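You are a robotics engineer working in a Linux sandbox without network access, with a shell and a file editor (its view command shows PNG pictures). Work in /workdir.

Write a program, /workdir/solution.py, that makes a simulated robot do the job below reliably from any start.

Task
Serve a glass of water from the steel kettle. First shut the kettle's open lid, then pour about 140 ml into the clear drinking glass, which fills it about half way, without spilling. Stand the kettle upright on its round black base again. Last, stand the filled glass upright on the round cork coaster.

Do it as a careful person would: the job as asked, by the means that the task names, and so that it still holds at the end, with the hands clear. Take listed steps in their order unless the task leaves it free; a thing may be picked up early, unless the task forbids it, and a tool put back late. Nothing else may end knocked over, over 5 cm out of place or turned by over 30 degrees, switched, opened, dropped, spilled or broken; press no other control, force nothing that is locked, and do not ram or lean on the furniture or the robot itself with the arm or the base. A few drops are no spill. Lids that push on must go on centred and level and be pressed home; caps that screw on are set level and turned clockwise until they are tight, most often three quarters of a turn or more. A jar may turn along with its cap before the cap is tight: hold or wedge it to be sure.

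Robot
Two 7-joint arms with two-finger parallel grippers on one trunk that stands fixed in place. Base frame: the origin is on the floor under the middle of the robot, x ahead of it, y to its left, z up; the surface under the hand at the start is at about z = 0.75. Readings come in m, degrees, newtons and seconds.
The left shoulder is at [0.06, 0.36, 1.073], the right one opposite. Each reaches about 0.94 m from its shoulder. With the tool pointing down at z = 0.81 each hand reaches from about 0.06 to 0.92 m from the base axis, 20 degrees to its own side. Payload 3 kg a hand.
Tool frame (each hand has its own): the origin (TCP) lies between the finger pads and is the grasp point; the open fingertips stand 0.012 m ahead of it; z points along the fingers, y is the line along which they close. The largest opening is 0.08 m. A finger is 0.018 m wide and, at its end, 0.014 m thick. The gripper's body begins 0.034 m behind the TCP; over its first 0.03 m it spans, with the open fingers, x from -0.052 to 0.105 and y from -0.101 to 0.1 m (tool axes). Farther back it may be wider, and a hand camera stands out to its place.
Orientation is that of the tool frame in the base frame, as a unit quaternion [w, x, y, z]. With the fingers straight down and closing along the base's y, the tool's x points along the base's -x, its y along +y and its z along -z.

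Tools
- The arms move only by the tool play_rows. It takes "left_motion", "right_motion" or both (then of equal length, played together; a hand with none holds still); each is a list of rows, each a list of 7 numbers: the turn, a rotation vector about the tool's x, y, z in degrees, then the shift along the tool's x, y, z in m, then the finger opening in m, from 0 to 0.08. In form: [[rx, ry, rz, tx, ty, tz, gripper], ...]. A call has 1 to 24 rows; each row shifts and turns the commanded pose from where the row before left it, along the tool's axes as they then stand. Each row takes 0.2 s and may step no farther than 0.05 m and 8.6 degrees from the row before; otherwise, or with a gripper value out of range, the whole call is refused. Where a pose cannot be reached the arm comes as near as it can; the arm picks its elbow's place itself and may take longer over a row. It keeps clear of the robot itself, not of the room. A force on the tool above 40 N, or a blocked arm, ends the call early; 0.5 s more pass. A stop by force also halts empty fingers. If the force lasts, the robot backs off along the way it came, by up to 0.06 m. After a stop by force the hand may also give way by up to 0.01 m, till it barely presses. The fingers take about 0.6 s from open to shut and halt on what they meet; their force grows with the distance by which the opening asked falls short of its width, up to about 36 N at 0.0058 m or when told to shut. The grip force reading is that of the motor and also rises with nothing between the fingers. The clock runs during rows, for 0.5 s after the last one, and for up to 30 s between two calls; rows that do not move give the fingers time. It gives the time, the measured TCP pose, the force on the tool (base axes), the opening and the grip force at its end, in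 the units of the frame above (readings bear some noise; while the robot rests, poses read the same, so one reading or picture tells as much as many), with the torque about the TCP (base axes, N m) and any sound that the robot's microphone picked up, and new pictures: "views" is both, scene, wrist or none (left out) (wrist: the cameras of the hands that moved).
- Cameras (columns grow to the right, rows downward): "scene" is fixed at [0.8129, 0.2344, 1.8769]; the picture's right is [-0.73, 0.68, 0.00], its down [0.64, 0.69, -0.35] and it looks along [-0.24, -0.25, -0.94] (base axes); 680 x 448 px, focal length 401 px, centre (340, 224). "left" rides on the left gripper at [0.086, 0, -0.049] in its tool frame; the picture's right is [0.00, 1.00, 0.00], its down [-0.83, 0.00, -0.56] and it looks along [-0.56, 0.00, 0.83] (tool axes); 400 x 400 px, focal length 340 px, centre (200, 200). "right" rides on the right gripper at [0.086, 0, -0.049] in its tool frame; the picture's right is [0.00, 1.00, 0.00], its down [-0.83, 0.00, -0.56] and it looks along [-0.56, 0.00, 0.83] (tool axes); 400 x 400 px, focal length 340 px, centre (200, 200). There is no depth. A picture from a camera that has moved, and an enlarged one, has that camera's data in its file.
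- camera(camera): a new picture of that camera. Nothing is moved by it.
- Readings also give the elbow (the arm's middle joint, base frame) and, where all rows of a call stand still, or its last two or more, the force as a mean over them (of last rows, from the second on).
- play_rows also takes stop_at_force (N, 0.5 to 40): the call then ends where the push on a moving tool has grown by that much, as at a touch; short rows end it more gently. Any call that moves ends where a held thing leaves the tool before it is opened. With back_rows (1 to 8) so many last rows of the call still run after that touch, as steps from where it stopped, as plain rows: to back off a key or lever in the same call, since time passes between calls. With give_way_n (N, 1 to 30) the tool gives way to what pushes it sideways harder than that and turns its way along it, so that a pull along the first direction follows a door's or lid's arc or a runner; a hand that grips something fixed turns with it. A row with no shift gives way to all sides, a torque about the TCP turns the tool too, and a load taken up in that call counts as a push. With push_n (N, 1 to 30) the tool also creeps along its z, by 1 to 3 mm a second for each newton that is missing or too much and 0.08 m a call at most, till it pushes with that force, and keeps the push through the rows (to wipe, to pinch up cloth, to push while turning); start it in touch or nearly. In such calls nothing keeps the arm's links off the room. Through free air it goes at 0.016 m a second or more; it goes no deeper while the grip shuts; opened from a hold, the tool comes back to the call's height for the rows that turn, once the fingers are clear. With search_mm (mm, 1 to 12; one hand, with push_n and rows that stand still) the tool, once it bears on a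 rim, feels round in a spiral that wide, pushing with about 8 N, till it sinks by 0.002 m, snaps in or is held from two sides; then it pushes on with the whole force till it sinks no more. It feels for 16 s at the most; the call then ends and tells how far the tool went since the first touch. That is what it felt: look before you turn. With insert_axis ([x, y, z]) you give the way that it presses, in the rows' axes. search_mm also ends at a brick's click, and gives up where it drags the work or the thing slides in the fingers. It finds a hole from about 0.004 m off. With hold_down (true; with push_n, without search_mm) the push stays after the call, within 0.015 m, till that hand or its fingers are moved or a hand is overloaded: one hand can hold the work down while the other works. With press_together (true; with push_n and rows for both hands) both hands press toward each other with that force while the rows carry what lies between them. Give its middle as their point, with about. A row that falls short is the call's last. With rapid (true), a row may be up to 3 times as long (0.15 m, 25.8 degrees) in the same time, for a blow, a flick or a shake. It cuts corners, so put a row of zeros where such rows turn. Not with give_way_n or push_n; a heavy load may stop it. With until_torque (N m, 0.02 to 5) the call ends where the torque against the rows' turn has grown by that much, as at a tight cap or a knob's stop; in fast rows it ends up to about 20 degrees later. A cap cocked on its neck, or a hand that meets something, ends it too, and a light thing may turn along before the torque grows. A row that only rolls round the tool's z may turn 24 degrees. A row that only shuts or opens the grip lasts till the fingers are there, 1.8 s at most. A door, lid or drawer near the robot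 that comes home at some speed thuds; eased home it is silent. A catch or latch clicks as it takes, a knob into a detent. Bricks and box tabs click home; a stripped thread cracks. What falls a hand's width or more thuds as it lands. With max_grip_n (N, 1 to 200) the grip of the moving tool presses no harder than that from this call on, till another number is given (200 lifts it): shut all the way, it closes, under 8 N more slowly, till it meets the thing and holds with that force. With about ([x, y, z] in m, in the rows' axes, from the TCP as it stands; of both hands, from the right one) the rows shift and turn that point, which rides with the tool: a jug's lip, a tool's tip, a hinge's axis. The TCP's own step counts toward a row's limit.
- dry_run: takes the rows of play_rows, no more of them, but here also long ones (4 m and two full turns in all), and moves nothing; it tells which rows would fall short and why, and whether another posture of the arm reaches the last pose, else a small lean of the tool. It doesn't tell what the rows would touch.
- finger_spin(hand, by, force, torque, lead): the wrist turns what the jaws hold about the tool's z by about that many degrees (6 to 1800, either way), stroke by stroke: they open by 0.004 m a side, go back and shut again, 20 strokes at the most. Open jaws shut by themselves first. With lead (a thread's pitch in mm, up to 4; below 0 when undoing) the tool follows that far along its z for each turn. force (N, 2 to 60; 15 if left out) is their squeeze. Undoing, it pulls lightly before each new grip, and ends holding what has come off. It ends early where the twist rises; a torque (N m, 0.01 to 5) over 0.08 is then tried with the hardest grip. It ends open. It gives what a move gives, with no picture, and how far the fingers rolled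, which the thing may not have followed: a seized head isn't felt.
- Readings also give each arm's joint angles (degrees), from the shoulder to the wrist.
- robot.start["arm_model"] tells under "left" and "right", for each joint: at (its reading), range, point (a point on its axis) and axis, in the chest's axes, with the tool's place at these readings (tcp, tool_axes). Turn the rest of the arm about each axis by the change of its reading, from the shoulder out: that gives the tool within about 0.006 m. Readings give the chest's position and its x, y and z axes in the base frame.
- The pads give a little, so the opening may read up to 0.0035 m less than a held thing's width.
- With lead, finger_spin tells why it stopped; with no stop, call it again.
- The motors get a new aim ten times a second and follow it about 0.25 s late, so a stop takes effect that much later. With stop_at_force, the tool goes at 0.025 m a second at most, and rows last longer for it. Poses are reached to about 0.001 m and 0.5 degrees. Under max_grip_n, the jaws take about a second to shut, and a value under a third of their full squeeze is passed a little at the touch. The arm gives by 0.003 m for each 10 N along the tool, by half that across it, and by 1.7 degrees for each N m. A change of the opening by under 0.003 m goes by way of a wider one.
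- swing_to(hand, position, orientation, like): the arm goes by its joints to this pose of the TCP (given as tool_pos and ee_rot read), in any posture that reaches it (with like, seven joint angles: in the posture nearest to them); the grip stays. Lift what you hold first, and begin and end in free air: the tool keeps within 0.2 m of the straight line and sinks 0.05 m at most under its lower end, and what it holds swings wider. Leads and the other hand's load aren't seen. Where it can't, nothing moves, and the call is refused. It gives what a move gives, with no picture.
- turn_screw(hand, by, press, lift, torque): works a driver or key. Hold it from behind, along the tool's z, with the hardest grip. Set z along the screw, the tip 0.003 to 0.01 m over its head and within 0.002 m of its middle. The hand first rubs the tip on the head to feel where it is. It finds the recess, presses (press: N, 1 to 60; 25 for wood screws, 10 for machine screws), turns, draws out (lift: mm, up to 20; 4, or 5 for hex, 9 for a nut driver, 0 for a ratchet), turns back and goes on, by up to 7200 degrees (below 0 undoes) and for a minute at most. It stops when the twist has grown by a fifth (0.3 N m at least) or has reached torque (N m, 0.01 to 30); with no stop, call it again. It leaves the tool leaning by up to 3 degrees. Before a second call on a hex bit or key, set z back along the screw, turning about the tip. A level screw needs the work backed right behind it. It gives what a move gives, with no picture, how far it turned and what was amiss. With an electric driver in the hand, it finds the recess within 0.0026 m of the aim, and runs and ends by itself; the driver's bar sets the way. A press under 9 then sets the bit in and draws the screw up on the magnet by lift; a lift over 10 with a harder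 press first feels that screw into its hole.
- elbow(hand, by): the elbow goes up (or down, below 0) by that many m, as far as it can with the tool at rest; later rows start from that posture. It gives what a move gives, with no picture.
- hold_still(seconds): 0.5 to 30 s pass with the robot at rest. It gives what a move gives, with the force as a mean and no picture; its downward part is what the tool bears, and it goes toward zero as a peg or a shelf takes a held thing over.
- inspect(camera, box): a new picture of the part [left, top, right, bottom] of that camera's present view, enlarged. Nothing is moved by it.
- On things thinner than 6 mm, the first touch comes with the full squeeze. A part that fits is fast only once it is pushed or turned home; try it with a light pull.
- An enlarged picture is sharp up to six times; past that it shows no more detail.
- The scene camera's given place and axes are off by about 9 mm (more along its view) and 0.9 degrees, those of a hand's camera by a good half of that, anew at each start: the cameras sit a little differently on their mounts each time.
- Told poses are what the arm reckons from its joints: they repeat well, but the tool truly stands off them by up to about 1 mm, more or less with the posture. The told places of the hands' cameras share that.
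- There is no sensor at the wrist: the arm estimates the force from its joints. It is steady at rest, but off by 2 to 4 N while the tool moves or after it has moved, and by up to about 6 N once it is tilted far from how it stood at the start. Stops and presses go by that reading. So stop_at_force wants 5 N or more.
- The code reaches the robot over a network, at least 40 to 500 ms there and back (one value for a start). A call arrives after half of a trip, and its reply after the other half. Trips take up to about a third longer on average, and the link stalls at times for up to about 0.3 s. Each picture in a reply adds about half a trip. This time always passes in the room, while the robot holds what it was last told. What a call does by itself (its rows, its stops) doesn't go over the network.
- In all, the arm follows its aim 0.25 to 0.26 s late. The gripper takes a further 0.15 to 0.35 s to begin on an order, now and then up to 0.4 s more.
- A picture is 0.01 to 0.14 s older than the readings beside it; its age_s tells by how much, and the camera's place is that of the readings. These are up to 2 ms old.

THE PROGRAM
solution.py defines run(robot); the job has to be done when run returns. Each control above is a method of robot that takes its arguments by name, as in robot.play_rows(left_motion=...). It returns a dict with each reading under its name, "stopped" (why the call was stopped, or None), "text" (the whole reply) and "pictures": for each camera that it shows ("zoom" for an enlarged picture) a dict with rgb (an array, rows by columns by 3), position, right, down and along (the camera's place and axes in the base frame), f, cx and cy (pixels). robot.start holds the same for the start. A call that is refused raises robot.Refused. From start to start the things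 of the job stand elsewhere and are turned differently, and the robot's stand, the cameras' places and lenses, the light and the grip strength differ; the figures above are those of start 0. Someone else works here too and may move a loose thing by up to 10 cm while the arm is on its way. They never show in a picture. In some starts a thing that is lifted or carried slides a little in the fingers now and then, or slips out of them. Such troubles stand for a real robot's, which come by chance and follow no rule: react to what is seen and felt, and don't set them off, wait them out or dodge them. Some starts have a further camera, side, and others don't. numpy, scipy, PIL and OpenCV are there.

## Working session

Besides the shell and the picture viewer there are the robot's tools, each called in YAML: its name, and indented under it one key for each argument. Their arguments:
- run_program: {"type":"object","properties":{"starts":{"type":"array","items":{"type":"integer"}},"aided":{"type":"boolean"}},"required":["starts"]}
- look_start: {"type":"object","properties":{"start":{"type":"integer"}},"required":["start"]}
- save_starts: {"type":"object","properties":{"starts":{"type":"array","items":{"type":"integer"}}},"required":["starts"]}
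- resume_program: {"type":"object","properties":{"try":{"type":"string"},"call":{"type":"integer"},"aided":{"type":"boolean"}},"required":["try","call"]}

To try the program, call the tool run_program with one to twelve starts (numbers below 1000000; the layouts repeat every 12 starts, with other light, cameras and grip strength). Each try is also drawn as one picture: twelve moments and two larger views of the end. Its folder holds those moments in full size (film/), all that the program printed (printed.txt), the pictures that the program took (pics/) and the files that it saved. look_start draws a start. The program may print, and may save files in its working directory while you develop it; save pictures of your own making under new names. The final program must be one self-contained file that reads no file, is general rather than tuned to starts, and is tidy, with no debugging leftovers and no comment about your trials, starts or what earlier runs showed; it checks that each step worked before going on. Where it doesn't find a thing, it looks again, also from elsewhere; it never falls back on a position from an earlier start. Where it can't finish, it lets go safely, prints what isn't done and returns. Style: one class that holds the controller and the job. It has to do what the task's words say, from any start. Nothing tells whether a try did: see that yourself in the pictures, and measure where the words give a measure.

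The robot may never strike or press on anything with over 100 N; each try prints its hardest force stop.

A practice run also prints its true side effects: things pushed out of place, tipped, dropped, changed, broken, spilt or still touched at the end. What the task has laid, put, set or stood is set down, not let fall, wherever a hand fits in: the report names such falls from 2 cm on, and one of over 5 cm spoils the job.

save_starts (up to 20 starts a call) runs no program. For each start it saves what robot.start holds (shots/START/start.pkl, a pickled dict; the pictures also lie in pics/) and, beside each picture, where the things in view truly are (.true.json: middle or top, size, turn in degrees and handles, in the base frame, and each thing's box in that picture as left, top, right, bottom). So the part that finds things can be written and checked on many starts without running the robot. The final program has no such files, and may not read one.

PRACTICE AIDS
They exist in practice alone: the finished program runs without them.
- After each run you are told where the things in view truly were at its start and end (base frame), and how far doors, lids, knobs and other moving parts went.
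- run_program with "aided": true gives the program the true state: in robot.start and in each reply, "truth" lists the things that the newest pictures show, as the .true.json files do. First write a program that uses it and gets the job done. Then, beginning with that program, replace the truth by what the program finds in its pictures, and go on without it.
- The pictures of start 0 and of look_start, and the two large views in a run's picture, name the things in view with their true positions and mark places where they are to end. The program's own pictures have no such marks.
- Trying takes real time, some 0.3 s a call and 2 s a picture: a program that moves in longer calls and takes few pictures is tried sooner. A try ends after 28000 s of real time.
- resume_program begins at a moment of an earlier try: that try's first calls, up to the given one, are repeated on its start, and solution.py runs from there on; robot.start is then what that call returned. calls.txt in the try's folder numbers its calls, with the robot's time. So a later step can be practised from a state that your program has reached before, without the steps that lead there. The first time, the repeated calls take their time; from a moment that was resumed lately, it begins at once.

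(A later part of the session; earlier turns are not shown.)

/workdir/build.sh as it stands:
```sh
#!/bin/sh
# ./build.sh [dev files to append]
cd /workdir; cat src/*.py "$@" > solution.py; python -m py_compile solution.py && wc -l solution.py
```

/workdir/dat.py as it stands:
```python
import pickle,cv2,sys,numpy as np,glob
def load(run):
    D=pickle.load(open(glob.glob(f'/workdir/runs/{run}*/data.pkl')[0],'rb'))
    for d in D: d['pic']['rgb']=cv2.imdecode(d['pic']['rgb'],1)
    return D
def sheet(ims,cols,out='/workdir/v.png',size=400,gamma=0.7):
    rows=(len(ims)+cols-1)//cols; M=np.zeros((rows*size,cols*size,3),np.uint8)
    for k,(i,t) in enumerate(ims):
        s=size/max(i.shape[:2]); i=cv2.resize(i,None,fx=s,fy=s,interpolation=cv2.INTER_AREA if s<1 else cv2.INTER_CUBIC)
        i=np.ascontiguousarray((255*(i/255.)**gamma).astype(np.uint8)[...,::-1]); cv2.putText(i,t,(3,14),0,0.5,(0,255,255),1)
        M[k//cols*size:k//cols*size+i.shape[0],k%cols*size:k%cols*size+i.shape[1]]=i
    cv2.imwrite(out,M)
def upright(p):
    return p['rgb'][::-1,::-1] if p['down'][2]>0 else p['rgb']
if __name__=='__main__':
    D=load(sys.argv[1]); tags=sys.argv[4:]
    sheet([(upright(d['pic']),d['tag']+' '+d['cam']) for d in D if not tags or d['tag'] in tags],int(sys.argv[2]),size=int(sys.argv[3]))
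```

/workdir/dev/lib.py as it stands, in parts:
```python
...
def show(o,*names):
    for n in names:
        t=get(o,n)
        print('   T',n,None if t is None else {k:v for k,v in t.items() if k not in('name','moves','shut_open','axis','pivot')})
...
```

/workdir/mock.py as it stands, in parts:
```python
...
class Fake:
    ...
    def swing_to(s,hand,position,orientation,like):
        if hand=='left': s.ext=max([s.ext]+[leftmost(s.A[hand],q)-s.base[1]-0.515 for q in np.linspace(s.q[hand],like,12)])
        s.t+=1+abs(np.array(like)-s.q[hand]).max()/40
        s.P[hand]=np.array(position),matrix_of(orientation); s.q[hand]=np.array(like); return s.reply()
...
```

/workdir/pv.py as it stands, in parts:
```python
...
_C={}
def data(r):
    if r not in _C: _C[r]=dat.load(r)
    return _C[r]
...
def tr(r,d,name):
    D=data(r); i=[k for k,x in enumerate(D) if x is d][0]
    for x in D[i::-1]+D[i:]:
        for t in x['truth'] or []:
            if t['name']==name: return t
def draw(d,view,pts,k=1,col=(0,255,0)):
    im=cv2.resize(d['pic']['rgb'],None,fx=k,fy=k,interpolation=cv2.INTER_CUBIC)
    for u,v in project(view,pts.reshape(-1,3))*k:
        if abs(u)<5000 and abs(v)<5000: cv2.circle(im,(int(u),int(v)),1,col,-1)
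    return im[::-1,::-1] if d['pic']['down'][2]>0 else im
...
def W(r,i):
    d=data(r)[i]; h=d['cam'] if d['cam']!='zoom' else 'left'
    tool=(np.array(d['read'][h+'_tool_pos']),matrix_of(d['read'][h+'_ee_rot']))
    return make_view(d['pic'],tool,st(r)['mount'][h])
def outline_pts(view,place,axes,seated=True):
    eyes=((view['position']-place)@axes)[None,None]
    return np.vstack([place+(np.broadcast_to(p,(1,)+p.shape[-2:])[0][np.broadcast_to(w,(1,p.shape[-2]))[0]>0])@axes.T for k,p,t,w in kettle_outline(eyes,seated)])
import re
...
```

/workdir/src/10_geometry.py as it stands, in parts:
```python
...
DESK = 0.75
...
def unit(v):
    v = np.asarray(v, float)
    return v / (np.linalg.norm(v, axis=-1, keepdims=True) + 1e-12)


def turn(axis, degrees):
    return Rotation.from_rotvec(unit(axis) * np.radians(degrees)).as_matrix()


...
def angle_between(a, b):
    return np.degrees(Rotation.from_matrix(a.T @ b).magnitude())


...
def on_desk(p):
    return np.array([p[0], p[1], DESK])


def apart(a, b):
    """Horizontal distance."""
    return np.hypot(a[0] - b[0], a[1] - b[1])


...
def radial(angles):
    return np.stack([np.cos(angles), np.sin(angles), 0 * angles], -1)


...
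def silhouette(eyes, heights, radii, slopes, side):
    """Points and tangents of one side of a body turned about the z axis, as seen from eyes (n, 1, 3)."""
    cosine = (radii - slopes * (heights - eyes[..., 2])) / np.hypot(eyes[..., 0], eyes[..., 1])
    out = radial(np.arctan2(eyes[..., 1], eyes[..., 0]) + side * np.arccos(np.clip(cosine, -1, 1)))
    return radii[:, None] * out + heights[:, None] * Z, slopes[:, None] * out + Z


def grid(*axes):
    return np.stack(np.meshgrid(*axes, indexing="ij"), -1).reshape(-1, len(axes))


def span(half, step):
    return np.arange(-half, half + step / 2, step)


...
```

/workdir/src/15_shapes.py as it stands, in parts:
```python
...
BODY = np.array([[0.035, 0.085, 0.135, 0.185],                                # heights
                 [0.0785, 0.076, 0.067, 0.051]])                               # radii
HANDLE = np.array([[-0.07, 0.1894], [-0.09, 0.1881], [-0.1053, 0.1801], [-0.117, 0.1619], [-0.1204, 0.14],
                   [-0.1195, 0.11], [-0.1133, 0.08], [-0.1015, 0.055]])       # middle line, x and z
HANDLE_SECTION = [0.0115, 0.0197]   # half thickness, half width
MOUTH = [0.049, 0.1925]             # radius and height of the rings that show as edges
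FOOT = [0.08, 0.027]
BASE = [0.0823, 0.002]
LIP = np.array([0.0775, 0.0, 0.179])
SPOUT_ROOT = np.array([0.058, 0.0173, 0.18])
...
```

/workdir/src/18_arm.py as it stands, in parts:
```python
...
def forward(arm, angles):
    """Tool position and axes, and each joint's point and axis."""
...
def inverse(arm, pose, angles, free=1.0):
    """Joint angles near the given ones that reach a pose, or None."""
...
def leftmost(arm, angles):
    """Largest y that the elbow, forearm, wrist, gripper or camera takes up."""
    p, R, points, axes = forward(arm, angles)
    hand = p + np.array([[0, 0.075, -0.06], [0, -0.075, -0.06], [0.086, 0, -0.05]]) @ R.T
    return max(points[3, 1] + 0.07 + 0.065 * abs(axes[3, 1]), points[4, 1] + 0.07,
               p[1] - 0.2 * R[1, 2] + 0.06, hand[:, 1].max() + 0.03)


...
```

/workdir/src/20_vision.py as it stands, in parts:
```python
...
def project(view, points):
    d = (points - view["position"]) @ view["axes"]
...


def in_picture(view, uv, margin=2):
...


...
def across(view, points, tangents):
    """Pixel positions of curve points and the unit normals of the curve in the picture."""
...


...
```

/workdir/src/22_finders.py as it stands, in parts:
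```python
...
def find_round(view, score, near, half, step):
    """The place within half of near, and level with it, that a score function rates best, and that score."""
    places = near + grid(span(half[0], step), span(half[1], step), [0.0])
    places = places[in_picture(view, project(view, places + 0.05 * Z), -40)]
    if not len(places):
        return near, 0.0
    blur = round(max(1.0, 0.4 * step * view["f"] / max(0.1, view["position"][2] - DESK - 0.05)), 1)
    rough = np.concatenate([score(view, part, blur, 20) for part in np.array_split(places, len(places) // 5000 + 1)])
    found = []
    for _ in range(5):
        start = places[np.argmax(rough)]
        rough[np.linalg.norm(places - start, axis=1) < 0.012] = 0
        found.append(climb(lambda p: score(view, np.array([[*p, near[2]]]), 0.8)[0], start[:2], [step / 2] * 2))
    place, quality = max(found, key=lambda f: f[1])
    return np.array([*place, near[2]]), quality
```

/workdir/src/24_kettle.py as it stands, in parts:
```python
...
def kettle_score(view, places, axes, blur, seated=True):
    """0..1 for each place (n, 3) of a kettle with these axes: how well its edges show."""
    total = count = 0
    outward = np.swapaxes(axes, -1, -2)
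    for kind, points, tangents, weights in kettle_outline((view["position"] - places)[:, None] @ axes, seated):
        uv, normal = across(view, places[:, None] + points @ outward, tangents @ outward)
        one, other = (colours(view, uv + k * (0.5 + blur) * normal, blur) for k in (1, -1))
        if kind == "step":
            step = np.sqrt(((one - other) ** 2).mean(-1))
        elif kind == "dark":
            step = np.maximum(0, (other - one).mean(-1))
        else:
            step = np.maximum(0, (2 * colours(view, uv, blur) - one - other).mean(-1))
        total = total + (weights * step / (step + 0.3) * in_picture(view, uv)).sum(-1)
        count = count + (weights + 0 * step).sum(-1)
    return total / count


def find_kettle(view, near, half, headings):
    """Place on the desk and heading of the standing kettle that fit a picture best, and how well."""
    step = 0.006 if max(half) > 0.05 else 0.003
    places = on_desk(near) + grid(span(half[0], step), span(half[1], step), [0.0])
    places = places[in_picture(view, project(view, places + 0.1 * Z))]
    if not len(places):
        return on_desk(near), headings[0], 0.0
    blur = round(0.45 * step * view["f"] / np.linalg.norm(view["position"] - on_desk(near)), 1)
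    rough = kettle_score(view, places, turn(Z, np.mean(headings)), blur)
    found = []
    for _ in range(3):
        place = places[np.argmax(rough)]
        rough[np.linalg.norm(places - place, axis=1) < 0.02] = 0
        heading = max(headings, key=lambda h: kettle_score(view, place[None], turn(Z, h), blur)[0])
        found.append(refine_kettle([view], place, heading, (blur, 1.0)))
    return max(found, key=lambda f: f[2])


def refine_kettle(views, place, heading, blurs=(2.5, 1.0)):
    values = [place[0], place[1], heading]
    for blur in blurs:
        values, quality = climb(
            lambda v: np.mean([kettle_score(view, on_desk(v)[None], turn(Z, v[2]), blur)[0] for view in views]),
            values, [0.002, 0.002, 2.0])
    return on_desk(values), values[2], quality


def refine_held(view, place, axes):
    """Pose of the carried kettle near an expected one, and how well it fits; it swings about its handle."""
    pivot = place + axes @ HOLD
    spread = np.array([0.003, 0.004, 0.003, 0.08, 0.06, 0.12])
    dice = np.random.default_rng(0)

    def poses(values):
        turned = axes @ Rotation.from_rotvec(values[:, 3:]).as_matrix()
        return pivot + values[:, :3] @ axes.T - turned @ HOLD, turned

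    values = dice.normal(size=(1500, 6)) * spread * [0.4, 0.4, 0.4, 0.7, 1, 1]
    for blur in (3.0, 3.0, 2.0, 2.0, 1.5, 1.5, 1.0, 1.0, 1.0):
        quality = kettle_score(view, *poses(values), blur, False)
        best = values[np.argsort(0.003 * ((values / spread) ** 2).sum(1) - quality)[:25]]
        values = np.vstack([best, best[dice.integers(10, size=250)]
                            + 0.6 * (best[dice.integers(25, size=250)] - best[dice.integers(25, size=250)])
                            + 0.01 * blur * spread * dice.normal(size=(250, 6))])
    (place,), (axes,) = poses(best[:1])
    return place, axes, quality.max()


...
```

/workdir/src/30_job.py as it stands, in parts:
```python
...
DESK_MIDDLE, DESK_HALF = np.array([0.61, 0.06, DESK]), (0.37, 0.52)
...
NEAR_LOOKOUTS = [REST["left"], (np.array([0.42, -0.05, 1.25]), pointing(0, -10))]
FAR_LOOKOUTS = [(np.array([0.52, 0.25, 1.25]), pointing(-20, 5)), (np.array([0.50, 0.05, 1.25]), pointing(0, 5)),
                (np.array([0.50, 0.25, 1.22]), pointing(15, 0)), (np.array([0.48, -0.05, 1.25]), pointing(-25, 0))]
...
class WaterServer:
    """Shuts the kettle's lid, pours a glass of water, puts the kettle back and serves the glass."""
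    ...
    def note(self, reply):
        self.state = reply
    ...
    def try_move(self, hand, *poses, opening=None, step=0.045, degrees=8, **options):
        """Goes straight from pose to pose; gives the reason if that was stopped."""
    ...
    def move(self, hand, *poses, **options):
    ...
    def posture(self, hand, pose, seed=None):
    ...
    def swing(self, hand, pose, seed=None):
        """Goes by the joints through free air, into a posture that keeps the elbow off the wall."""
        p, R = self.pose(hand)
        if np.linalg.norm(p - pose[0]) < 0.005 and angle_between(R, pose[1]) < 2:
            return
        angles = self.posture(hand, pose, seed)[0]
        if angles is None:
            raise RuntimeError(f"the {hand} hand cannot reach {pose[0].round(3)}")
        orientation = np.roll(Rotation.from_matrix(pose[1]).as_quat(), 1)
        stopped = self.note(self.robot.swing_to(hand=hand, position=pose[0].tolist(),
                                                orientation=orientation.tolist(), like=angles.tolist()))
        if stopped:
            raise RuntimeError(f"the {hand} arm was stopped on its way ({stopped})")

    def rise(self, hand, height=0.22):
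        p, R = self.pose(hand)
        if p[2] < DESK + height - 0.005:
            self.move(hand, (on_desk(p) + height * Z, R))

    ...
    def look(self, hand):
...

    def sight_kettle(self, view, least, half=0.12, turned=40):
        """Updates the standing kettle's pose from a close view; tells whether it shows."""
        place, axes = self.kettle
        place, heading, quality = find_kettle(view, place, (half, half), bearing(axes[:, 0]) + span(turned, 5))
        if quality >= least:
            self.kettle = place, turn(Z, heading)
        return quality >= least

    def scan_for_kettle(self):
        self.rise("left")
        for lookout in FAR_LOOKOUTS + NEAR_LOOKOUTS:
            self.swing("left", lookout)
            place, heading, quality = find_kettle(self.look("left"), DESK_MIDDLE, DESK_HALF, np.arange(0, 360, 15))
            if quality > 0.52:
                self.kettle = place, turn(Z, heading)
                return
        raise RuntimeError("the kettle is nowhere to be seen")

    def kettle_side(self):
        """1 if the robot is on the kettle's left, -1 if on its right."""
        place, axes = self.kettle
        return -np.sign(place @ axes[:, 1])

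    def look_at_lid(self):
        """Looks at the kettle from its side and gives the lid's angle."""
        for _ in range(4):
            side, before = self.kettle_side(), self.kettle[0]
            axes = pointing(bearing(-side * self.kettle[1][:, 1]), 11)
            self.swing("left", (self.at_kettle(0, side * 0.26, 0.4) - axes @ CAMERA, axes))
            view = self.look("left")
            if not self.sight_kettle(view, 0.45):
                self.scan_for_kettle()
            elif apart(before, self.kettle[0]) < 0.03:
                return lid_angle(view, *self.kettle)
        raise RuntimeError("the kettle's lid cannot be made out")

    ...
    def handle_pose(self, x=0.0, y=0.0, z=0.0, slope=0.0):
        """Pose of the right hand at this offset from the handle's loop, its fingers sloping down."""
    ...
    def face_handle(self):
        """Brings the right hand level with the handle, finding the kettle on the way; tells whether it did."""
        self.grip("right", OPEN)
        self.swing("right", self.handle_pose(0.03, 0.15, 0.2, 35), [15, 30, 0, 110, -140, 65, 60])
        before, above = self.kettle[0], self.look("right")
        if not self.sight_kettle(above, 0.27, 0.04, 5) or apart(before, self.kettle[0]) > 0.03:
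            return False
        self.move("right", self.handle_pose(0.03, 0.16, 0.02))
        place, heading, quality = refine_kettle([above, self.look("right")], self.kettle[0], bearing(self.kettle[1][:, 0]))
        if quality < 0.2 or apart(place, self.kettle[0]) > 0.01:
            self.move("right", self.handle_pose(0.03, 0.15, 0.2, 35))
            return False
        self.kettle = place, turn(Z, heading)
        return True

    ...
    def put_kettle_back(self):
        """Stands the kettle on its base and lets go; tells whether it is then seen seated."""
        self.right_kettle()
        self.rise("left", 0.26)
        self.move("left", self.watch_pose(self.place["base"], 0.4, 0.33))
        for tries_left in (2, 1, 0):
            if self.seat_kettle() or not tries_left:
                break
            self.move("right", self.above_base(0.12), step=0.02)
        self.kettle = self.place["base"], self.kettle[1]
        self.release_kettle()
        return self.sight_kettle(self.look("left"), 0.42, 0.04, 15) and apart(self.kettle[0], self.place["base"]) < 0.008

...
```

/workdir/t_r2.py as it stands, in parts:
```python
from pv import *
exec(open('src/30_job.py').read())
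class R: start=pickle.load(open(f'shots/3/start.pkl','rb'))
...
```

```bash
cd /workdir && cat > dev/sw.py <<'E'

import pickle
def run(robot):
    S=pickle.load(open('/workdir/runs/023_start39/state.pkl','rb'))
    w=WaterServer.__new__(WaterServer); w.robot=robot; w.state=robot.start; w.heard=''; w.arms=S['arms']; w.wall=S['wall']; w.opening={'left':.08,'right':.08}
    w.kettle=np.array([0.7834,0.0355,0.75]),turn(Z,86.944)
    pose=w.handle_pose(0.03,0.15,0.2,35); q0=np.array(w.state['right_joint angles']); home=w.pose('right')
    q,c=w.posture('right',pose,[15, 30, 0, 110, -140, 65, 60]); print('like',q.round(),c,pose[0])
    def sw(pose,like,tag):
        kw={} if like is None else {'like':list(map(float,like))}
        try:
            o=robot.swing_to(hand='right',position=pose[0].tolist(),orientation=np.roll(Rotation.from_matrix(pose[1]).as_quat(),1).tolist(),**kw)
            print(tag,'ok',o['right_joint angles'],o['right_elbow'],o['t']); w.state=o; return True
        except robot.Refused as e: print(tag,'REFUSED',e)
    for tag,like in (('same',q),('again',q),('q3 10',inverse(w.arms['right'],pose,q+[-6,0,6,0,0,0,0])),('q3 20',inverse(w.arms['right'],pose,q+[-16,0,16,0,0,0,0])),('q3 -10',inverse(w.arms['right'],pose,q+[14,0,-14,0,0,0,0]))):
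        print(like.round())
        if sw(pose,like,tag): sw(home,q0,'  home')
    m=(q0+q)/2
    sw(forward(w.arms['right'],m)[:2],m,'half'); sw(pose,q,'rest'); sw(home,q0,'  home')
    print(w.try_move('right',pose),w.state['right_joint angles'],w.state['right_tool_pos'])
E
./build.sh dev/sw.py
```

```text
1146 solution.py
```

resume_program:
  try: "023_start39"
  call: 80

```text
start 39: the program ran to its end; ended at 149 s after 13 calls; force stops 0; side effects: none; picture: runs/024_start39/film.png
truly, at the start (base frame, m): kettle lid middle [0.782, 0.001, 0.996], turned to 79.9 degrees (shut 0.0, open 80.0); kettle middle [0.782, 0.008, 0.858], turned -93.0 degrees; glass middle [0.503, 0.398, 0.8], turned 148.0 degrees; coaster top [0.367, 0.161, 0.756], turned 43.0 degrees; hair dryer middle [0.76, 0.474, 1.168], turned -89.0 degrees; coiled cord middle [0.723, 0.491, 1.014]; spray trigger middle [0.636, -0.23, 0.917], turned to -0.0 degrees (shut 0.0, open 20.0); kettle switch middle [0.778, -0.066, 0.947], turned to 0.0 degrees (shut 0.0, open 14.0); spray bottle middle [0.615, -0.236, 0.853], turned -165.0 degrees
truly, at the end (base frame, m): kettle lid middle [0.784, 0.035, 0.942], turned to -0.0 degrees (shut 0.0, open 80.0); kettle middle [0.782, 0.008, 0.858], turned -93.0 degrees; glass middle [0.594, 0.195, 0.8], turned 120.0 degrees; coaster top [0.367, 0.161, 0.756], turned 43.0 degrees; kettle switch middle [0.778, -0.066, 0.947], turned to 0.0 degrees (shut 0.0, open 14.0); coaster middle [0.367, 0.161, 0.753], turned 43.0 degrees; spray trigger middle [0.636, -0.23, 0.917], turned to -0.0 degrees (shut 0.0, open 20.0); wall socket switch middle [0.369, 0.541, 1.076], turned to 0.0 degrees (shut 0.0, open 14.0); left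 desk drawer middle [0.42, 0.228, 0.628], slid to 0.0 (shut 0.0, open 0.35); coiled cord middle [0.723, 0.491, 1.014]; red cloth middle [0.632, -0.131, 0.761], its own corners [[0.575, -0.186, 0.756], [0.559, -0.174, 0.757], [0.694, -0.171, 0.759], [0.708, -0.164, 0.756]], 43% lying open; spray bottle middle [0.615, -0.236, 0.853], turned -165.0 degrees; tray middle [0.66, -0.167, 0.759], turned -93.0 degrees; kettle base middle [0.784, 0.035, 0.762], turned -93.0 degrees; kettle cord middle [0.892, -0.094, 0.754]
truly, parts that move: kettle lid turns from 0 (shut) to 80 (open) degrees: 79.9 at the start, -0 to 79.9 on the way, -0 at the end; spray trigger turns from 0 (shut) to 20 (open) degrees: -0 at the start, -0 to -0 on the way, -0 at the end; kettle switch turns from 0 (shut) to 14 (open) degrees: 0 at the start, 0 to 0 on the way, 0 at the end; kettle socket switch turns from 0 (shut) to 14 (open) degrees: 14 at the start, 14 to 14 on the way, 14 at the end; left desk drawer slides from 0 (shut) to 350 (open) mm: 0 at the start, 0 to 0 on the way, 0 at the end; wall socket switch turns from 0 (shut) to 14 (open) degrees: 0 at the start, 0 to 0 on the way, 0 at the end
like [ 30.   7.   4. 120. -82.  30.  14.] 0.00876974927957369 [ 0.6192703  -0.01882718  1.08      ]
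[ 30.   7.   4. 120. -82.  30.  14.]
same REFUSED it found no way there; nothing moved
[ 30.   7.   4. 120. -82.  30.  14.]
again ok [23.6, 6.8, 10.5, 119.7, -82.5, 30.7, 13.7] [0.1617, -0.2989, 1.3771] 117.2
  home ok [-20.0, -34.6, -1.9, 132.8, -0.8, 82.0, 8.3] [-0.046, -0.324, 1.3799] 119.9
[ 24.   7.  10. 120. -83.  31.  14.]
q3 10 ok [23.1, 6.9, 10.9, 119.6, -83.0, 30.5, 14.1] [0.1629, -0.299, 1.3771] 123.0
  home ok [-20.0, -34.6, -1.8, 132.7, -0.9, 82.0, 8.5] [-0.0459, -0.3241, 1.38] 125.8
[ 15.   7.  20. 120. -83.  32.  14.]
q3 20 ok [11.8, 7.4, 22.9, 119.4, -83.5, 32.0, 13.6] [0.1669, -0.3049, 1.377] 128.5
  home ok [-20.1, -34.8, -1.9, 132.9, -0.8, 81.9, 8.2] [-0.047, -0.324, 1.3801] 131.3
[ 44.   7. -10. 120. -81.  29.  13.]
q3 -10 ok [42.3, 6.8, -8.9, 119.7, -80.7, 29.1, 13.0] [0.1559, -0.29, 1.3772] 134.0
  home ok [-20.1, -34.8, -1.8, 132.9, -1.0, 81.9, 8.5] [-0.047, -0.3239, 1.38] 136.7
half ok [4.7, -13.9, 1.3, 126.1, -41.2, 56.1, 10.8] [0.0642, -0.3579, 1.4002] 138.7
rest ok [27.5, 6.6, 6.3, 119.7, -82.4, 30.2, 13.9] [0.16, -0.2969, 1.3772] 141.2
  home ok [-19.8, -34.7, -1.9, 132.8, -1.0, 81.9, 8.7] [-0.0459, -0.3249, 1.3799] 144.7
None [-10.7, 9.5, 47.1, 119.6, -86.6, 35.8, 14.6] [0.6178, -0.0175, 1.0809]
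```

```bash
cd /workdir; cat > t_sw2.py <<'E'
from pv import *
out=[];M=[]
for path in sorted(glob.glob('/workdir/runs/018_*')+glob.glob('/workdir/runs/02[0356789]_*')+glob.glob('/workdir/runs/0[3-9]?_*')):
    if not glob.glob(path+'/log.pkl'): continue
    L=pickle.load(open(path+'/log.pkl','rb')); S=pickle.load(open(path+'/state.pkl','rb'))
    for l in L:
        if l['call']=='swing_to':
            h=l['kw']['hand']; out.append((abs(np.array(l['kw']['like'])-l[h+'_joint angles']).max().round(),path[-11:],h,l['who'][-30:],np.round(l['kw']['like'])[:3],l[h+'_joint angles'][:3]))
    M.append(min((round(S['wall']-leftmost(S['arms']['left'],np.array(l['left_joint angles'])),3),path[-11:],l['who'][-30:]) for l in L if 'left_tool_pos' in l))
print(len(out),np.percentile([o[0] for o in out],[50,90,99]))
for o in sorted(out,key=lambda o:-o[0])[:10]: print(*o)
for m in sorted(M)[:6]: print(m)
E
python t_sw2.py
cat > t_k5.py <<'E'
from pv import *
for path in sorted(glob.glob('/workdir/runs/018_*')+glob.glob('/workdir/runs/02[03]_*')):
    r=path.split('/')[-1]; D=data(r); T=open(path+'/trace.txt').read()
    first=re.findall(r'find_kettle .*\] ([-\d.]+) ([\d.]+)\)',T)[0]
    i=[k for k,d in enumerate(D) if d['tag'].endswith('look_at_lid')][0]; t=tr(r,D[i],'kettle'); t0=time.time()
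    p,h,q=find_kettle(W(r,i),on_desk(t['centre'])+[0,.027,0],(.12,.12),np.arange(0,360,10)+3)
    print(r,first,round(h),round(q,2),round(time.time()-t0,1)); _C={}
E
python t_k5.py | column -c 200
```

```text
533 [1.   5.   9.68]
13.0 023_start36 left _glass/bring_glass/hover/swing [ 9. -1.  4.] [22.5, -0.7, -9.7]
12.0 /020_start0 left _glass/bring_glass/hover/swing [ 9. -1.  4.] [21.8, -0.6, -8.5]
12.0 020_start24 left _glass/bring_glass/hover/swing [ 9. -1.  4.] [20.9, -0.6, -8.0]
12.0 020_start28 left _glass/bring_glass/hover/swing [13.  1.  5.] [24.6, 0.9, -6.7]
10.0 020_start28 left _glass/bring_glass/hover/swing [13.  1.  5.] [22.8, 0.5, -4.9]
10.0 023_start44 left _glass/bring_glass/hover/swing [13.  1.  5.] [22.3, 1.0, -4.6]
9.0 /018_start5 left serve_glass/scan/swing [46.  3.  0.] [37.0, 2.8, 9.2]
9.0 /018_start6 left serve_glass/scan/swing [46.  3.  0.] [37.3, 2.9, 8.9]
9.0 020_start31 left scan/swing [46.  3.  0.] [37.1, 2.9, 9.1]
9.0 020_start31 left _glass/bring_glass/hover/swing [13.  1.  5.] [22.1, 0.6, -3.9]
(np.float64(0.027), '020_start27', 'bring_glass/grasp_glass')
(np.float64(0.03), '023_start39', 'bring_glass/grasp_glass')
(np.float64(0.031), '/020_start3', 'bring_glass/grasp_glass')
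(np.float64(0.031), '018_start13', 'serve_glass/bring_glass/rise')
(np.float64(0.033), '023_start37', 'serve_glass/bring_glass/rise')
(np.float64(0.041), '020_start25', 'serve_glass/bring_glass/rise')bash: column: command not found
Exception ignored on flushing sys.stdout:
BrokenPipeError: [Errno 32] Broken pipe
```

```bash
cd /workdir && python t_k5.py | sed 's/_start/:/' | tr -d "()'," | paste - - -
```

```text
018:0 87.659 0.617 88 0.61 1.3	018:10 86.265 0.593 87 0.6 1.1	018:11 86.582 0.618 87 0.61 1.0
018:13 86.775 0.651 87 0.64 1.4	018:2 85.837 0.621 86 0.64 0.9	018:3 86.731 0.598 86 0.64 0.9
018:5 86.538 0.640 87 0.61 1.0	018:6 86.921 0.655 87 0.63 1.1	018:7 87.255 0.608 87 0.64 1.1
018:8 86.280 0.637 87 0.62 1.1	020:0 86.880 0.650 88 0.61 1.2	020:24 86.972 0.640 87 0.62 1.4
020:25 86.641 0.648 87 0.67 1.2	020:26 86.320 0.636 87 0.64 1.2	020:27 284.533 0.512 87 0.64 2.1
020:28 86.920 0.639 87 0.64 2.8	020:29 86.554 0.651 87 0.62 1.2	020:3 283.842 0.506 86 0.64 1.2
020:30 86.085 0.672 87 0.62 1.0	020:31 86.298 0.644 86 0.64 1.0	020:35 86.444 0.612 86 0.64 1.1
020:8 86.315 0.639 87 0.62 1.2	023:28 86.625 0.640 87 0.64 1.1	023:35 87.170 0.612 86 0.64 1.1
023:36 86.426 0.662 87 0.62 1.0	023:37 86.067 0.673 86 0.64 0.9	023:38 86.547 0.657 87 0.65 1.1
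023:39 284.011 0.511 87 0.65 1.0	023:41 87.089 0.654 87 0.63 1.1	023:42 86.519 0.615 87 0.61 1.1
023:43 86.578 0.601 87 0.6 1.1	023:44 86.679 0.621 87 0.6 1.0	023:45 86.975 0.631 87 0.62 1.0
023:46 86.199 0.595 87 0.6 1.2		
```

```bash
cd /workdir && python - <<'E'
s=open('src/30_job.py').read()
old=s[s.index('        stopped = self.note(self.robot.swing_to('):s.index('    def rise(')]
new='''        for _ in range(5):
            try:
                reply = self.robot.swing_to(hand=hand, position=pose[0].tolist(),
                                            orientation=orientation.tolist(), like=angles.tolist())
            except self.robot.Refused:
                continue
            if self.note(reply):
                raise RuntimeError(f"the {hand} arm was stopped on its way ({reply['stopped']})")
            return
        self.move(hand, pose)

'''
s=s.replace(old,new)
s=s.replace('''            side, before = self.kettle_side(), self.kettle[0]
''','''            side, before = self.kettle_side(), self.kettle
''')
s=s.replace('''            if not self.sight_kettle(view, 0.45):
                self.scan_for_kettle()
            elif apart(before, self.kettle[0]) < 0.03:
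''','''            if not self.sight_kettle(view, 0.5, 0.12, 180):
                self.scan_for_kettle()
            elif apart(before[0], self.kettle[0]) < 0.03 and angle_between(before[1], self.kettle[1]) < 15:
''')
s=s.replace("def sight_kettle(self, view, least, half=0.12, turned=40):","def sight_kettle(self, view, least, half, turned):")
open('src/30_job.py','w').write(s)
s=open('src/24_kettle.py').read()
old=s[s.index("    found = []\n    for _ in range(3):"):s.index("def refine_kettle")]
new='''
    def fit(place):
        heading = max(headings, key=lambda h: kettle_score(view, place[None], turn(Z, h), blur)[0])
        return refine_kettle([view], place, heading, (blur, 1.0))

    found = []
    for _ in range(3):
        place = places[np.argmax(rough)]
        rough[np.linalg.norm(places - place, axis=1) < 0.02] = 0
        found.append(fit(place))
    best = max(found, key=lambda f: f[2])
    return max(best, fit(best[0]), key=lambda f: f[2])


'''
s=s.replace(old,new)
open('src/24_kettle.py','w').write(s)
E
cat > t_k6.py <<'E'
from pv import *
import pv
for path in sorted(glob.glob('/workdir/runs/018_*')+glob.glob('/workdir/runs/02[03]_*')):
    r=path.split('/')[-1]; D=data(r); o=[]
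    for i,d in enumerate(D):
        if d['tag'].endswith('scan_for_kettle'):
            p,h,q=find_kettle(W(r,i),np.array([0.61, 0.06, DESK]), (0.37, 0.52),np.arange(0,360,15)); o.append('%d/%.2f'%(h,q))
    print(r.replace('_start',':'),*o); pv._C.clear()
E
python t_k6.py | paste - - - -
```

```text
018:0 87/0.62	018:10 86/0.59	018:11 86/0.62	018:13 86/0.65
018:2 85/0.62	018:3 283/0.51	018:5 86/0.64	018:6 86/0.66
018:7 87/0.61	018:8 86/0.64	020:0 86/0.65	020:24 86/0.64
020:25 86/0.65	020:26 86/0.64	020:27 284/0.51 86/0.66	020:28 86/0.64
020:29 86/0.65	020:3 86/0.61	020:30 86/0.67	020:31 86/0.64
020:35 86/0.61	020:8 86/0.64	023:28 86/0.64	023:35 87/0.61
023:36 86/0.66	023:37 86/0.67	023:38 86/0.66	023:39 284/0.51 86/0.68
023:41 87/0.65	023:42 86/0.62	023:43 86/0.60	023:44 86/0.62
023:45 86/0.63	023:46 86/0.59		
```

```bash
cd /workdir && cat > t_k7.py <<'E'
from pv import *
r='023_start39'; D=data(r); i=[k for k,d in enumerate(D) if d['tag'].endswith('scan_for_kettle')][0]; v=W(r,i)
p=np.array([0.7836,0.0354,0.75])
print([(h,round(kettle_score(v,p[None],turn(Z,h),b)[0],2)) for b in (1.0,1.7) for h in (75,81,87,90,93,105,270,285,300)])
sheet([(draw(D[i],v,outline_pts(v,p,turn(Z,h)),2),str(h)) for h in (87,284)],2,size=600)
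E
python t_k7.py
```

```text
[(75, np.float32(0.4)), (81, np.float32(0.42)), (87, np.float32(0.6)), (90, np.float32(0.48)), (93, np.float32(0.43)), (105, np.float32(0.41)), (270, np.float32(0.4)), (285, np.float32(0.51)), (300, np.float32(0.44)), (75, np.float32(0.39)), (81, np.float32(0.44)), (87, np.float32(0.57)), (90, np.float32(0.5)), (93, np.float32(0.44)), (105, np.float32(0.4)), (270, np.float32(0.37)), (285, np.float32(0.51)), (300, np.float32(0.44))]
```

View /workdir/v.png

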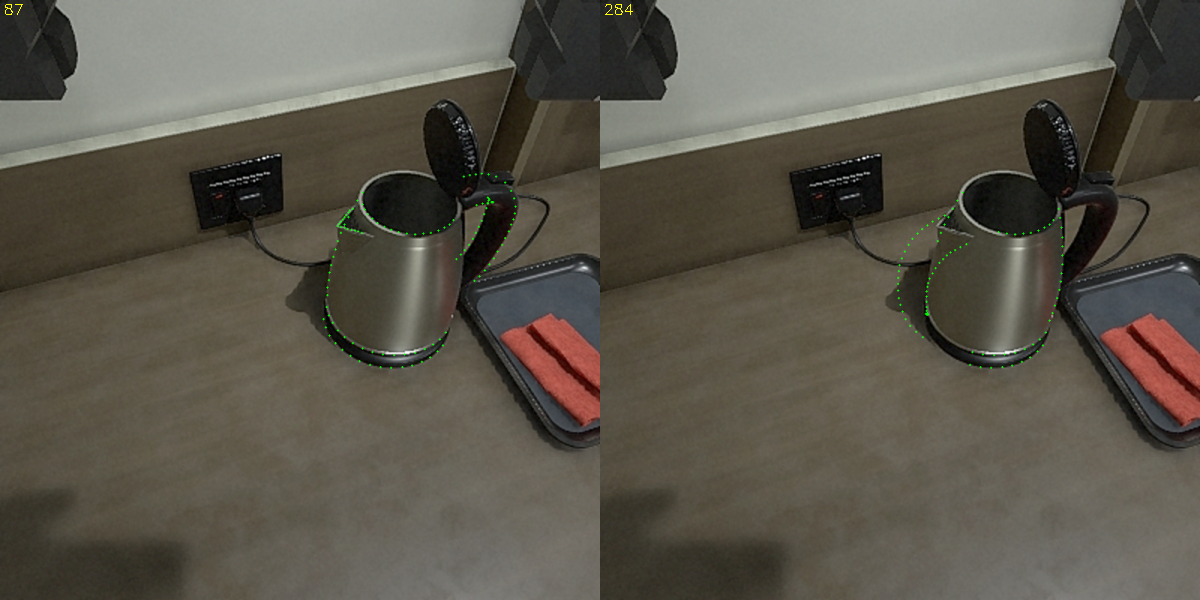

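```bash
cd /workdir && sed -i 's/np.arange(0, 360, 15))/span(180, 4))/; s/bearing(axes\[:, 0\]) + span(turned, 5))/bearing(axes[:, 0]) + span(turned, 4))/; s/self.sight_kettle(above, 0.27, 0.04, 5)/self.sight_kettle(above, 0.27, 0.04, 4)/; s/0.42, 0.04, 15)/0.42, 0.04, 16)/; s/if quality > 0.52:/if quality > 0.55:/' src/30_job.py && grep -n "span(turned\|span(180\|sight_kettle(" src/30_job.py && sed -i 's/np.arange(0,360,15)/span(180,4)/' t_k6.py && time python t_k6.py | paste - - - - -
```

```text
195:    def sight_kettle(self, view, least, half, turned):
198:        place, heading, quality = find_kettle(view, place, (half, half), bearing(axes[:, 0]) + span(turned, 4))
207:            place, heading, quality = find_kettle(self.look("left"), DESK_MIDDLE, DESK_HALF, span(180, 4))
225:            if not self.sight_kettle(view, 0.5, 0.12, 180):
474:        if not self.sight_kettle(above, 0.27, 0.04, 4) or apart(before, self.kettle[0]) > 0.03:
618:        return self.sight_kettle(self.look("left"), 0.42, 0.04, 16) and apart(self.kettle[0], self.place["base"]) < 0.008
018:0 87/0.62	018:10 86/0.59	018:11 86/0.62	018:13 86/0.65	018:2 85/0.62
018:3 86/0.60	018:5 86/0.64	018:6 86/0.66	018:7 87/0.61	018:8 86/0.64
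020:0 86/0.65	020:24 86/0.64	020:25 86/0.65	020:26 86/0.64	020:27 87/0.61 2/0.32
020:28 86/0.64	020:29 86/0.65	020:3 86/0.61	020:30 86/0.67	020:31 86/0.64
020:35 86/0.61	020:8 86/0.64	023:28 86/0.64	023:35 87/0.61	023:36 86/0.66
023:37 85/0.67	023:38 86/0.66	023:39 86/0.60 2/0.32	023:41 87/0.65	023:42 86/0.62
023:43 86/0.60	023:44 86/0.62	023:45 86/0.63	023:46 86/0.59	
real	1m39.223s
user	1m28.780s
sys	0m2.363s
```

```bash
cd /workdir && cat > t_k8.py <<'E'
from pv import *
import pv
KO=kettle_outline
def rank(v,true,h,round_only):
    global kettle_outline
    if round_only:
        def ko(eyes,seated):
            P=KO(eyes,seated); return [(k,p,t,1) for k,p,t,w in [P[0],P[3]]+P[6:]]
        kettle_outline=ko
    else: kettle_outline=KO
    near=np.array([0.61,0.06,DESK]); step=.006
    places=near+grid(span(.37,step),span(.52,step),[0.0]); places=places[in_picture(v,project(v,places+.1*Z))]
    blur=round(0.45*step*v['f']/np.linalg.norm(v['position']-near),1)
    rough=kettle_score(v,places,turn(Z,h),blur); d=np.linalg.norm(places-true,axis=1)
    return '%.2f/%.2f'%(rough[d<.008].max(),rough[d>.03].max())
for r in ['020_start27','023_start39','023_start46','023_start37','023_start28','018_start2']:
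    D=data(r)
    for i,d in enumerate(D):
        if d['tag'].endswith(('scan_for_kettle','look_at_lid')):
            true=on_desk(tr(r,d,'kettle')['centre'])+[.0015,.027,0]; v=W(r,i)
            print(r,d['tag'][9:],[rank(v,true,h,False) for h in (0,87,172,270)],rank(v,true,0,True))
E
python t_k8.py
```

```text
020_start27 scan_for_kettle ['0.48/0.36', '0.58/0.28', '0.38/0.25', '0.37/0.29'] 0.48/0.36
020_start27 scan_for_kettle ['0.29/0.32', '0.59/0.25', '0.31/0.25', '0.29/0.29'] 0.29/0.32
020_start27 look_at_lid ['0.32/0.30', '0.55/0.26', '0.29/0.25', '0.31/0.30'] 0.32/0.30
020_start27 look_at_lid ['0.31/0.31', '0.54/0.24', '0.30/0.22', '0.30/0.25'] 0.31/0.31
023_start39 scan_for_kettle ['0.44/0.36', '0.52/0.26', '0.36/0.24', '0.36/0.29'] 0.44/0.36
023_start39 scan_for_kettle ['0.29/0.33', '0.55/0.23', '0.31/0.24', '0.30/0.30'] 0.29/0.33
023_start39 look_at_lid ['0.27/0.31', '0.50/0.24', '0.28/0.26', '0.30/0.28'] 0.27/0.31
023_start39 look_at_lid ['0.28/0.31', '0.51/0.23', '0.30/0.21', '0.31/0.22'] 0.28/0.31
023_start46 scan_for_kettle ['0.38/0.36', '0.55/0.28', '0.32/0.28', '0.35/0.28'] 0.38/0.36
023_start46 look_at_lid ['0.30/0.30', '0.59/0.24', '0.29/0.24', '0.32/0.24'] 0.30/0.30
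023_start46 look_at_lid ['0.30/0.30', '0.59/0.25', '0.32/0.22', '0.33/0.25'] 0.30/0.30
023_start37 scan_for_kettle ['0.44/0.33', '0.59/0.28', '0.35/0.28', '0.39/0.31'] 0.44/0.33
023_start37 look_at_lid ['0.31/0.30', '0.60/0.26', '0.32/0.24', '0.32/0.25'] 0.31/0.30
023_start37 look_at_lid ['0.31/0.30', '0.61/0.26', '0.33/0.22', '0.33/0.25'] 0.31/0.30
023_start28 scan_for_kettle ['0.47/0.37', '0.58/0.26', '0.36/0.28', '0.36/0.30'] 0.47/0.37
023_start28 look_at_lid ['0.30/0.32', '0.56/0.25', '0.29/0.26', '0.32/0.24'] 0.30/0.32
023_start28 look_at_lid ['0.30/0.31', '0.54/0.23', '0.29/0.23', '0.31/0.24'] 0.30/0.31
018_start2 scan_for_kettle ['0.43/0.33', '0.52/0.27', '0.36/0.27', '0.35/0.30'] 0.43/0.33
018_start2 look_at_lid ['0.31/0.31', '0.58/0.24', '0.31/0.26', '0.33/0.23'] 0.31/0.31
018_start2 look_at_lid ['0.32/0.32', '0.58/0.24', '0.32/0.22', '0.34/0.23'] 0.32/0.32
```

```bash
cd /workdir && sed -i 's/        kettle_outline=ko/        pv.kettle_outline=ko/; s/else: kettle_outline=KO/else: pv.kettle_outline=KO/; s/for h in (0,87,172,270)/for h in (87,)/' t_k8.py && python t_k8.py | paste - -
```

```text
020_start27 scan_for_kettle ['0.58/0.28'] 0.65/0.30	020_start27 scan_for_kettle ['0.59/0.25'] 0.51/0.29
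020_start27 look_at_lid ['0.55/0.26'] 0.49/0.30	020_start27 look_at_lid ['0.54/0.24'] 0.47/0.30
023_start39 scan_for_kettle ['0.52/0.26'] 0.61/0.29	023_start39 scan_for_kettle ['0.55/0.23'] 0.53/0.29
023_start39 look_at_lid ['0.50/0.24'] 0.46/0.30	023_start39 look_at_lid ['0.51/0.23'] 0.47/0.28
023_start46 scan_for_kettle ['0.55/0.28'] 0.55/0.29	023_start46 look_at_lid ['0.59/0.24'] 0.50/0.30
023_start46 look_at_lid ['0.59/0.25'] 0.50/0.29	023_start37 scan_for_kettle ['0.59/0.28'] 0.60/0.34
023_start37 look_at_lid ['0.60/0.26'] 0.54/0.30	023_start37 look_at_lid ['0.61/0.26'] 0.54/0.30
023_start28 scan_for_kettle ['0.58/0.26'] 0.62/0.31	023_start28 look_at_lid ['0.56/0.25'] 0.49/0.29
023_start28 look_at_lid ['0.54/0.23'] 0.47/0.30	018_start2 scan_for_kettle ['0.52/0.27'] 0.56/0.28
018_start2 look_at_lid ['0.58/0.24'] 0.52/0.28	018_start2 look_at_lid ['0.58/0.24'] 0.51/0.28
```

```bash
cd /workdir && python - <<'E'
s=open('src/24_kettle.py').read()
old=s[:s.index("        uv, normal = across(view, places[:, None] + points @ outward")]
new='''def round_edges(eyes, seated):
    """Edges of the kettle's body as seen from eyes (n, 1, 3), in its own axes: (kind, points, tangents, weights) each.

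    The weights leave out what the handle may hide.
    """
    heights = np.linspace(BODY[0, 0], BODY[0, -1], 14)
    radii, slopes = (CubicSpline(*BODY)(heights, order) for order in (0, 1))
    edges = []
    for sign in (-1, 1):
        points, tangents = silhouette(eyes, heights, radii, slopes, sign)
        edges.append(("step", points, tangents, points[..., 0] > -0.65 * radii))
    out = radial(np.arctan2(eyes[..., 1], eyes[..., 0]) + np.linspace(-1.2, 1.2, 16))
    for (radius, height), sign in [(MOUTH, 1), (FOOT, -1)] + seated * [(BASE, 1)]:
        edges.append(("dark", radius * out + height * Z, sign * np.cross(Z, out), out[..., 0] > -0.85))
    return edges


def body_edges(eyes):
    """The edges of the standing kettle that don't depend on its heading."""
    return [(kind, points, tangents, 1) for kind, points, tangents, _ in round_edges(eyes, True)]


def all_edges(eyes, seated=True):
    """The edges of the kettle's body, handle and spout."""
    line = CubicSpline(np.linspace(0, 1, len(HANDLE)), np.insert(HANDLE, 1, 0, axis=1))
    middle, along = line(np.linspace(0, 1, 22)), unit(line(np.linspace(0, 1, 22), 1))
    thick, wide = HANDLE_SECTION[0] * np.cross(along, Y), HANDLE_SECTION[1] * Y
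    sideways = np.cross(along, middle - eyes)
    share = unit(np.stack([(sideways * thick).sum(-1), sideways @ wide], -1))
    spout_shows = (eyes[..., 0] > -0.15) & (eyes[..., 2] > 0.22)
    edges = round_edges(eyes, seated)
    for sign in (-1, 1):
        root = SPOUT_ROOT * [1, sign, 1]
        edges.append(("dark", middle + sign * (share[..., :1] * thick + share[..., 1:] * wide), -sign * along, 1))
        edges.append(("light", np.linspace(LIP, root, 8), (root - LIP)[None], spout_shows))
    return edges


def kettle_score(view, places, axes, blur, edges=all_edges):
    """0..1 for each place (n, 3) of a kettle with these axes: how well its edges show."""
    total = count = 0
    outward = np.swapaxes(axes, -1, -2)
    for kind, points, tangents, weights in edges((view["position"] - places)[:, None] @ axes):
'''
s=s.replace(old,new)
s=s.replace("rough = kettle_score(view, places, turn(Z, np.mean(headings)), blur)",
"rough = kettle_score(view, places, turn(Z, np.mean(headings)), blur, all_edges if np.ptp(headings) < 45 else body_edges)")
s=s.replace("quality = kettle_score(view, *poses(values), blur, False)","quality = kettle_score(view, *poses(values), blur, lambda eyes: all_edges(eyes, False))")
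old=s[s.index("\n    def fit(place):"):s.index("def refine_kettle")]
new='''    found = []
    for _ in range(3):
        place = places[np.argmax(rough)]
        rough[np.linalg.norm(places - place, axis=1) < 0.02] = 0
        heading = max(headings, key=lambda h: kettle_score(view, place[None], turn(Z, h), blur)[0])
        found.append(refine_kettle([view], place, heading, (blur, 1.0)))
    return max(found, key=lambda f: f[2])


'''
s=s.replace(old,new)
open('src/24_kettle.py','w').write(s)
E
sed -i 's/kettle_outline(eyes,seated)/all_edges(eyes,seated)/' pv.py
cat > t_k6.py <<'E'
from pv import *
import pv
from multiprocessing import Pool
def one(path):
    r=path.split('/')[-1]; D=data(r); o=[]
    for i,d in enumerate(D):
        if d['tag'].endswith('scan_for_kettle'): p,h,q=find_kettle(W(r,i),np.array([0.61, 0.06, DESK]), (0.37, 0.52),span(180,4))
        elif d['tag'].endswith('look_at_lid'): p,h,q=find_kettle(W(r,i),on_desk(tr(r,d,'kettle')['centre'])+[.01,.02,0], (0.12, 0.12),50+span(180,4))
        else: continue
        o.append('%d/%.2f'%(h,q))
    pv._C.clear(); return ' '.join([r.replace('_start',':'),*o])
with Pool(2) as P: print('\n'.join(P.map(one,sorted(glob.glob('/workdir/runs/018_*')+glob.glob('/workdir/runs/02[03]_*')))))
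E
time python t_k6.py | paste - - - -
```

```text
018:0 87/0.62 87/0.61 87/0.63	018:10 86/0.59 86/0.60 86/0.60	018:11 86/0.62 87/0.61 87/0.61	018:13 86/0.65 86/0.64 86/0.65
018:2 85/0.62 86/0.64 86/0.63	018:3 86/0.60 86/0.64 86/0.63	018:5 86/0.64 86/0.61 86/0.62	018:6 86/0.66 87/0.63 87/0.64
018:7 87/0.61 87/0.64 87/0.64	018:8 86/0.64 86/0.62 86/0.62	020:0 86/0.65 87/0.61 87/0.63	020:24 86/0.64 87/0.62 87/0.63
020:25 86/0.65 87/0.67 86/0.67	020:26 86/0.64 86/0.64 86/0.65	020:27 87/0.61 86/0.66 86/0.64 86/0.64	020:28 86/0.64 86/0.64 86/0.65
020:29 86/0.65 86/0.62 86/0.62	020:3 86/0.61 86/0.64 86/0.64	020:30 86/0.67 86/0.62 86/0.62	020:31 86/0.64 86/0.64 86/0.66
020:35 86/0.61 86/0.64 86/0.64	020:8 86/0.64 86/0.62 86/0.63	023:28 86/0.64 86/0.64 86/0.65	023:35 87/0.61 86/0.64 86/0.65
023:36 86/0.66 86/0.62 86/0.63	023:37 86/0.67 86/0.64 86/0.64	023:38 86/0.66 86/0.64 86/0.65	023:39 86/0.60 86/0.68 86/0.65 86/0.65
023:41 87/0.65 87/0.63 87/0.64	023:42 86/0.62 86/0.61 86/0.62	023:43 86/0.60 86/0.60 86/0.62	023:44 86/0.62 87/0.60 87/0.62
023:45 86/0.63 87/0.62 87/0.64	023:46 86/0.59 86/0.60 86/0.60		
real	1m37.857s
user	2m42.684s
sys	0m2.298s
```

```bash
cd /workdir && python - <<'E'
s=open('src/30_job.py').read()
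old=s[s.index('    def scan_for_kettle'):s.index('    def kettle_side')]
new='''    def scan_for_kettle(self):
        self.rise("left")
        best = 0.42
        for lookout in FAR_LOOKOUTS + NEAR_LOOKOUTS:
            self.swing("left", lookout)
            place, heading, quality = find_kettle(self.look("left"), DESK_MIDDLE, DESK_HALF, span(180, 4))
            if quality > best:
                self.kettle, best = (place, turn(Z, heading)), quality
            if best > 0.55:
                return
        if best <= 0.42:
            raise RuntimeError("the kettle is nowhere to be seen")

'''
s=s.replace(old,new).replace("self.sight_kettle(view, 0.5, 0.12, 180)","self.sight_kettle(view, 0.45, 0.12, 180)")
open('src/30_job.py','w').write(s)
E
cat > t_q.py <<'E'
import glob,re,sys,numpy as np
Q={}
for pre in sys.argv[1:]:
  for path in sorted(glob.glob(f'/workdir/runs/{pre}*/trace.txt')):
    who='';n=0
    for line in open(path):
        m=re.search(r'pic\d+ (\w+) (\S+)',line)
        if m: who='/'.join(m.group(2).split('/')[-2:]).replace('serve_glass/','').replace('bring_glass/','')
        m=re.match(r' *[\d.]+ {6,}(\w+) +(\w*) ?\(.* ([\d.]+)\)$',line.strip('\n'))
        if m: Q.setdefault((who,m.group(1),m.group(2)),[]).append((float(m.group(3)),path.split('/')[-2].replace('_start',':')))
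for k,v in Q.items():
    v.sort(); print(' '.join(k),len(v),'| low',' '.join('%.2f(%s)'%x for x in v[:4]),'| med %.2f'%v[len(v)//2][0])
E
python t_q.py 020 023
```

```text
calibrate finger_fit  48 | low 0.42(023:46) 0.42(020:3) 0.43(023:43) 0.43(020:25) | med 0.45
shut_lid/scan_for_kettle find_kettle  27 | low 0.51(020:3) 0.51(023:39) 0.51(020:27) 0.59(023:46) | med 0.64
shut_lid/look_at_lid find_kettle  48 | low 0.60(023:46) 0.60(023:43) 0.60(023:46) 0.60(023:44) | med 0.64
scan find_round rim_score 39 | low 0.28(020:25) 0.29(023:44) 0.30(023:42) 0.30(020:0) | med 0.73
scan find_round cork_score 75 | low 0.28(023:43) 0.29(023:36) 0.29(023:36) 0.29(023:42) | med 0.64
hover find_round rim_score 183 | low 0.16(023:36) 0.20(023:39) 0.23(020:26) 0.25(020:35) | med 0.79
bring_glass find_round rim_score 53 | low 0.60(020:35) 0.69(023:35) 0.70(023:44) 0.70(020:8) | med 0.86
take_kettle/face_handle find_kettle  23 | low 0.37(020:24) 0.38(023:44) 0.39(020:29) 0.39(023:41) | med 0.43
take_kettle/face_handle refine_kettle  23 | low 0.37(020:24) 0.38(023:44) 0.38(023:43) 0.39(020:8) | med 0.41
pour aim_at_glass  23 | low 0.50(023:42) 0.56(023:46) 0.56(020:31) 0.56(023:28) | med 0.60
pour refine_held  23 | low 0.25(023:46) 0.26(023:43) 0.28(020:3) 0.28(023:42) | med 0.30
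put_kettle_back/seat_kettle find_round base_score 23 | low 0.69(023:43) 0.69(023:46) 0.70(023:36) 0.70(023:42) | med 0.72
put_kettle_back/seat_kettle refine_held  23 | low 0.41(023:43) 0.43(023:46) 0.44(020:31) 0.44(020:3) | med 0.46
put_kettle_back find_kettle  23 | low 0.50(020:35) 0.50(023:35) 0.50(023:43) 0.51(023:42) | med 0.54
centre_on_coaster find_round cork_score 32 | low 0.27(020:8) 0.39(023:28) 0.39(023:42) 0.40(023:46) | med 0.42
bring_glass find_round cork_score 23 | low 0.37(020:8) 0.41(023:42) 0.42(023:35) 0.43(020:35) | med 0.48
hover/scan find_round rim_score 4 | low 0.73(020:35) 0.79(023:36) 0.80(020:26) 0.85(023:39) | med 0.80
draw_out_glass/scan find_round rim_score 3 | low 0.78(020:35) 0.86(020:26) 0.87(023:39) | med 0.86
```

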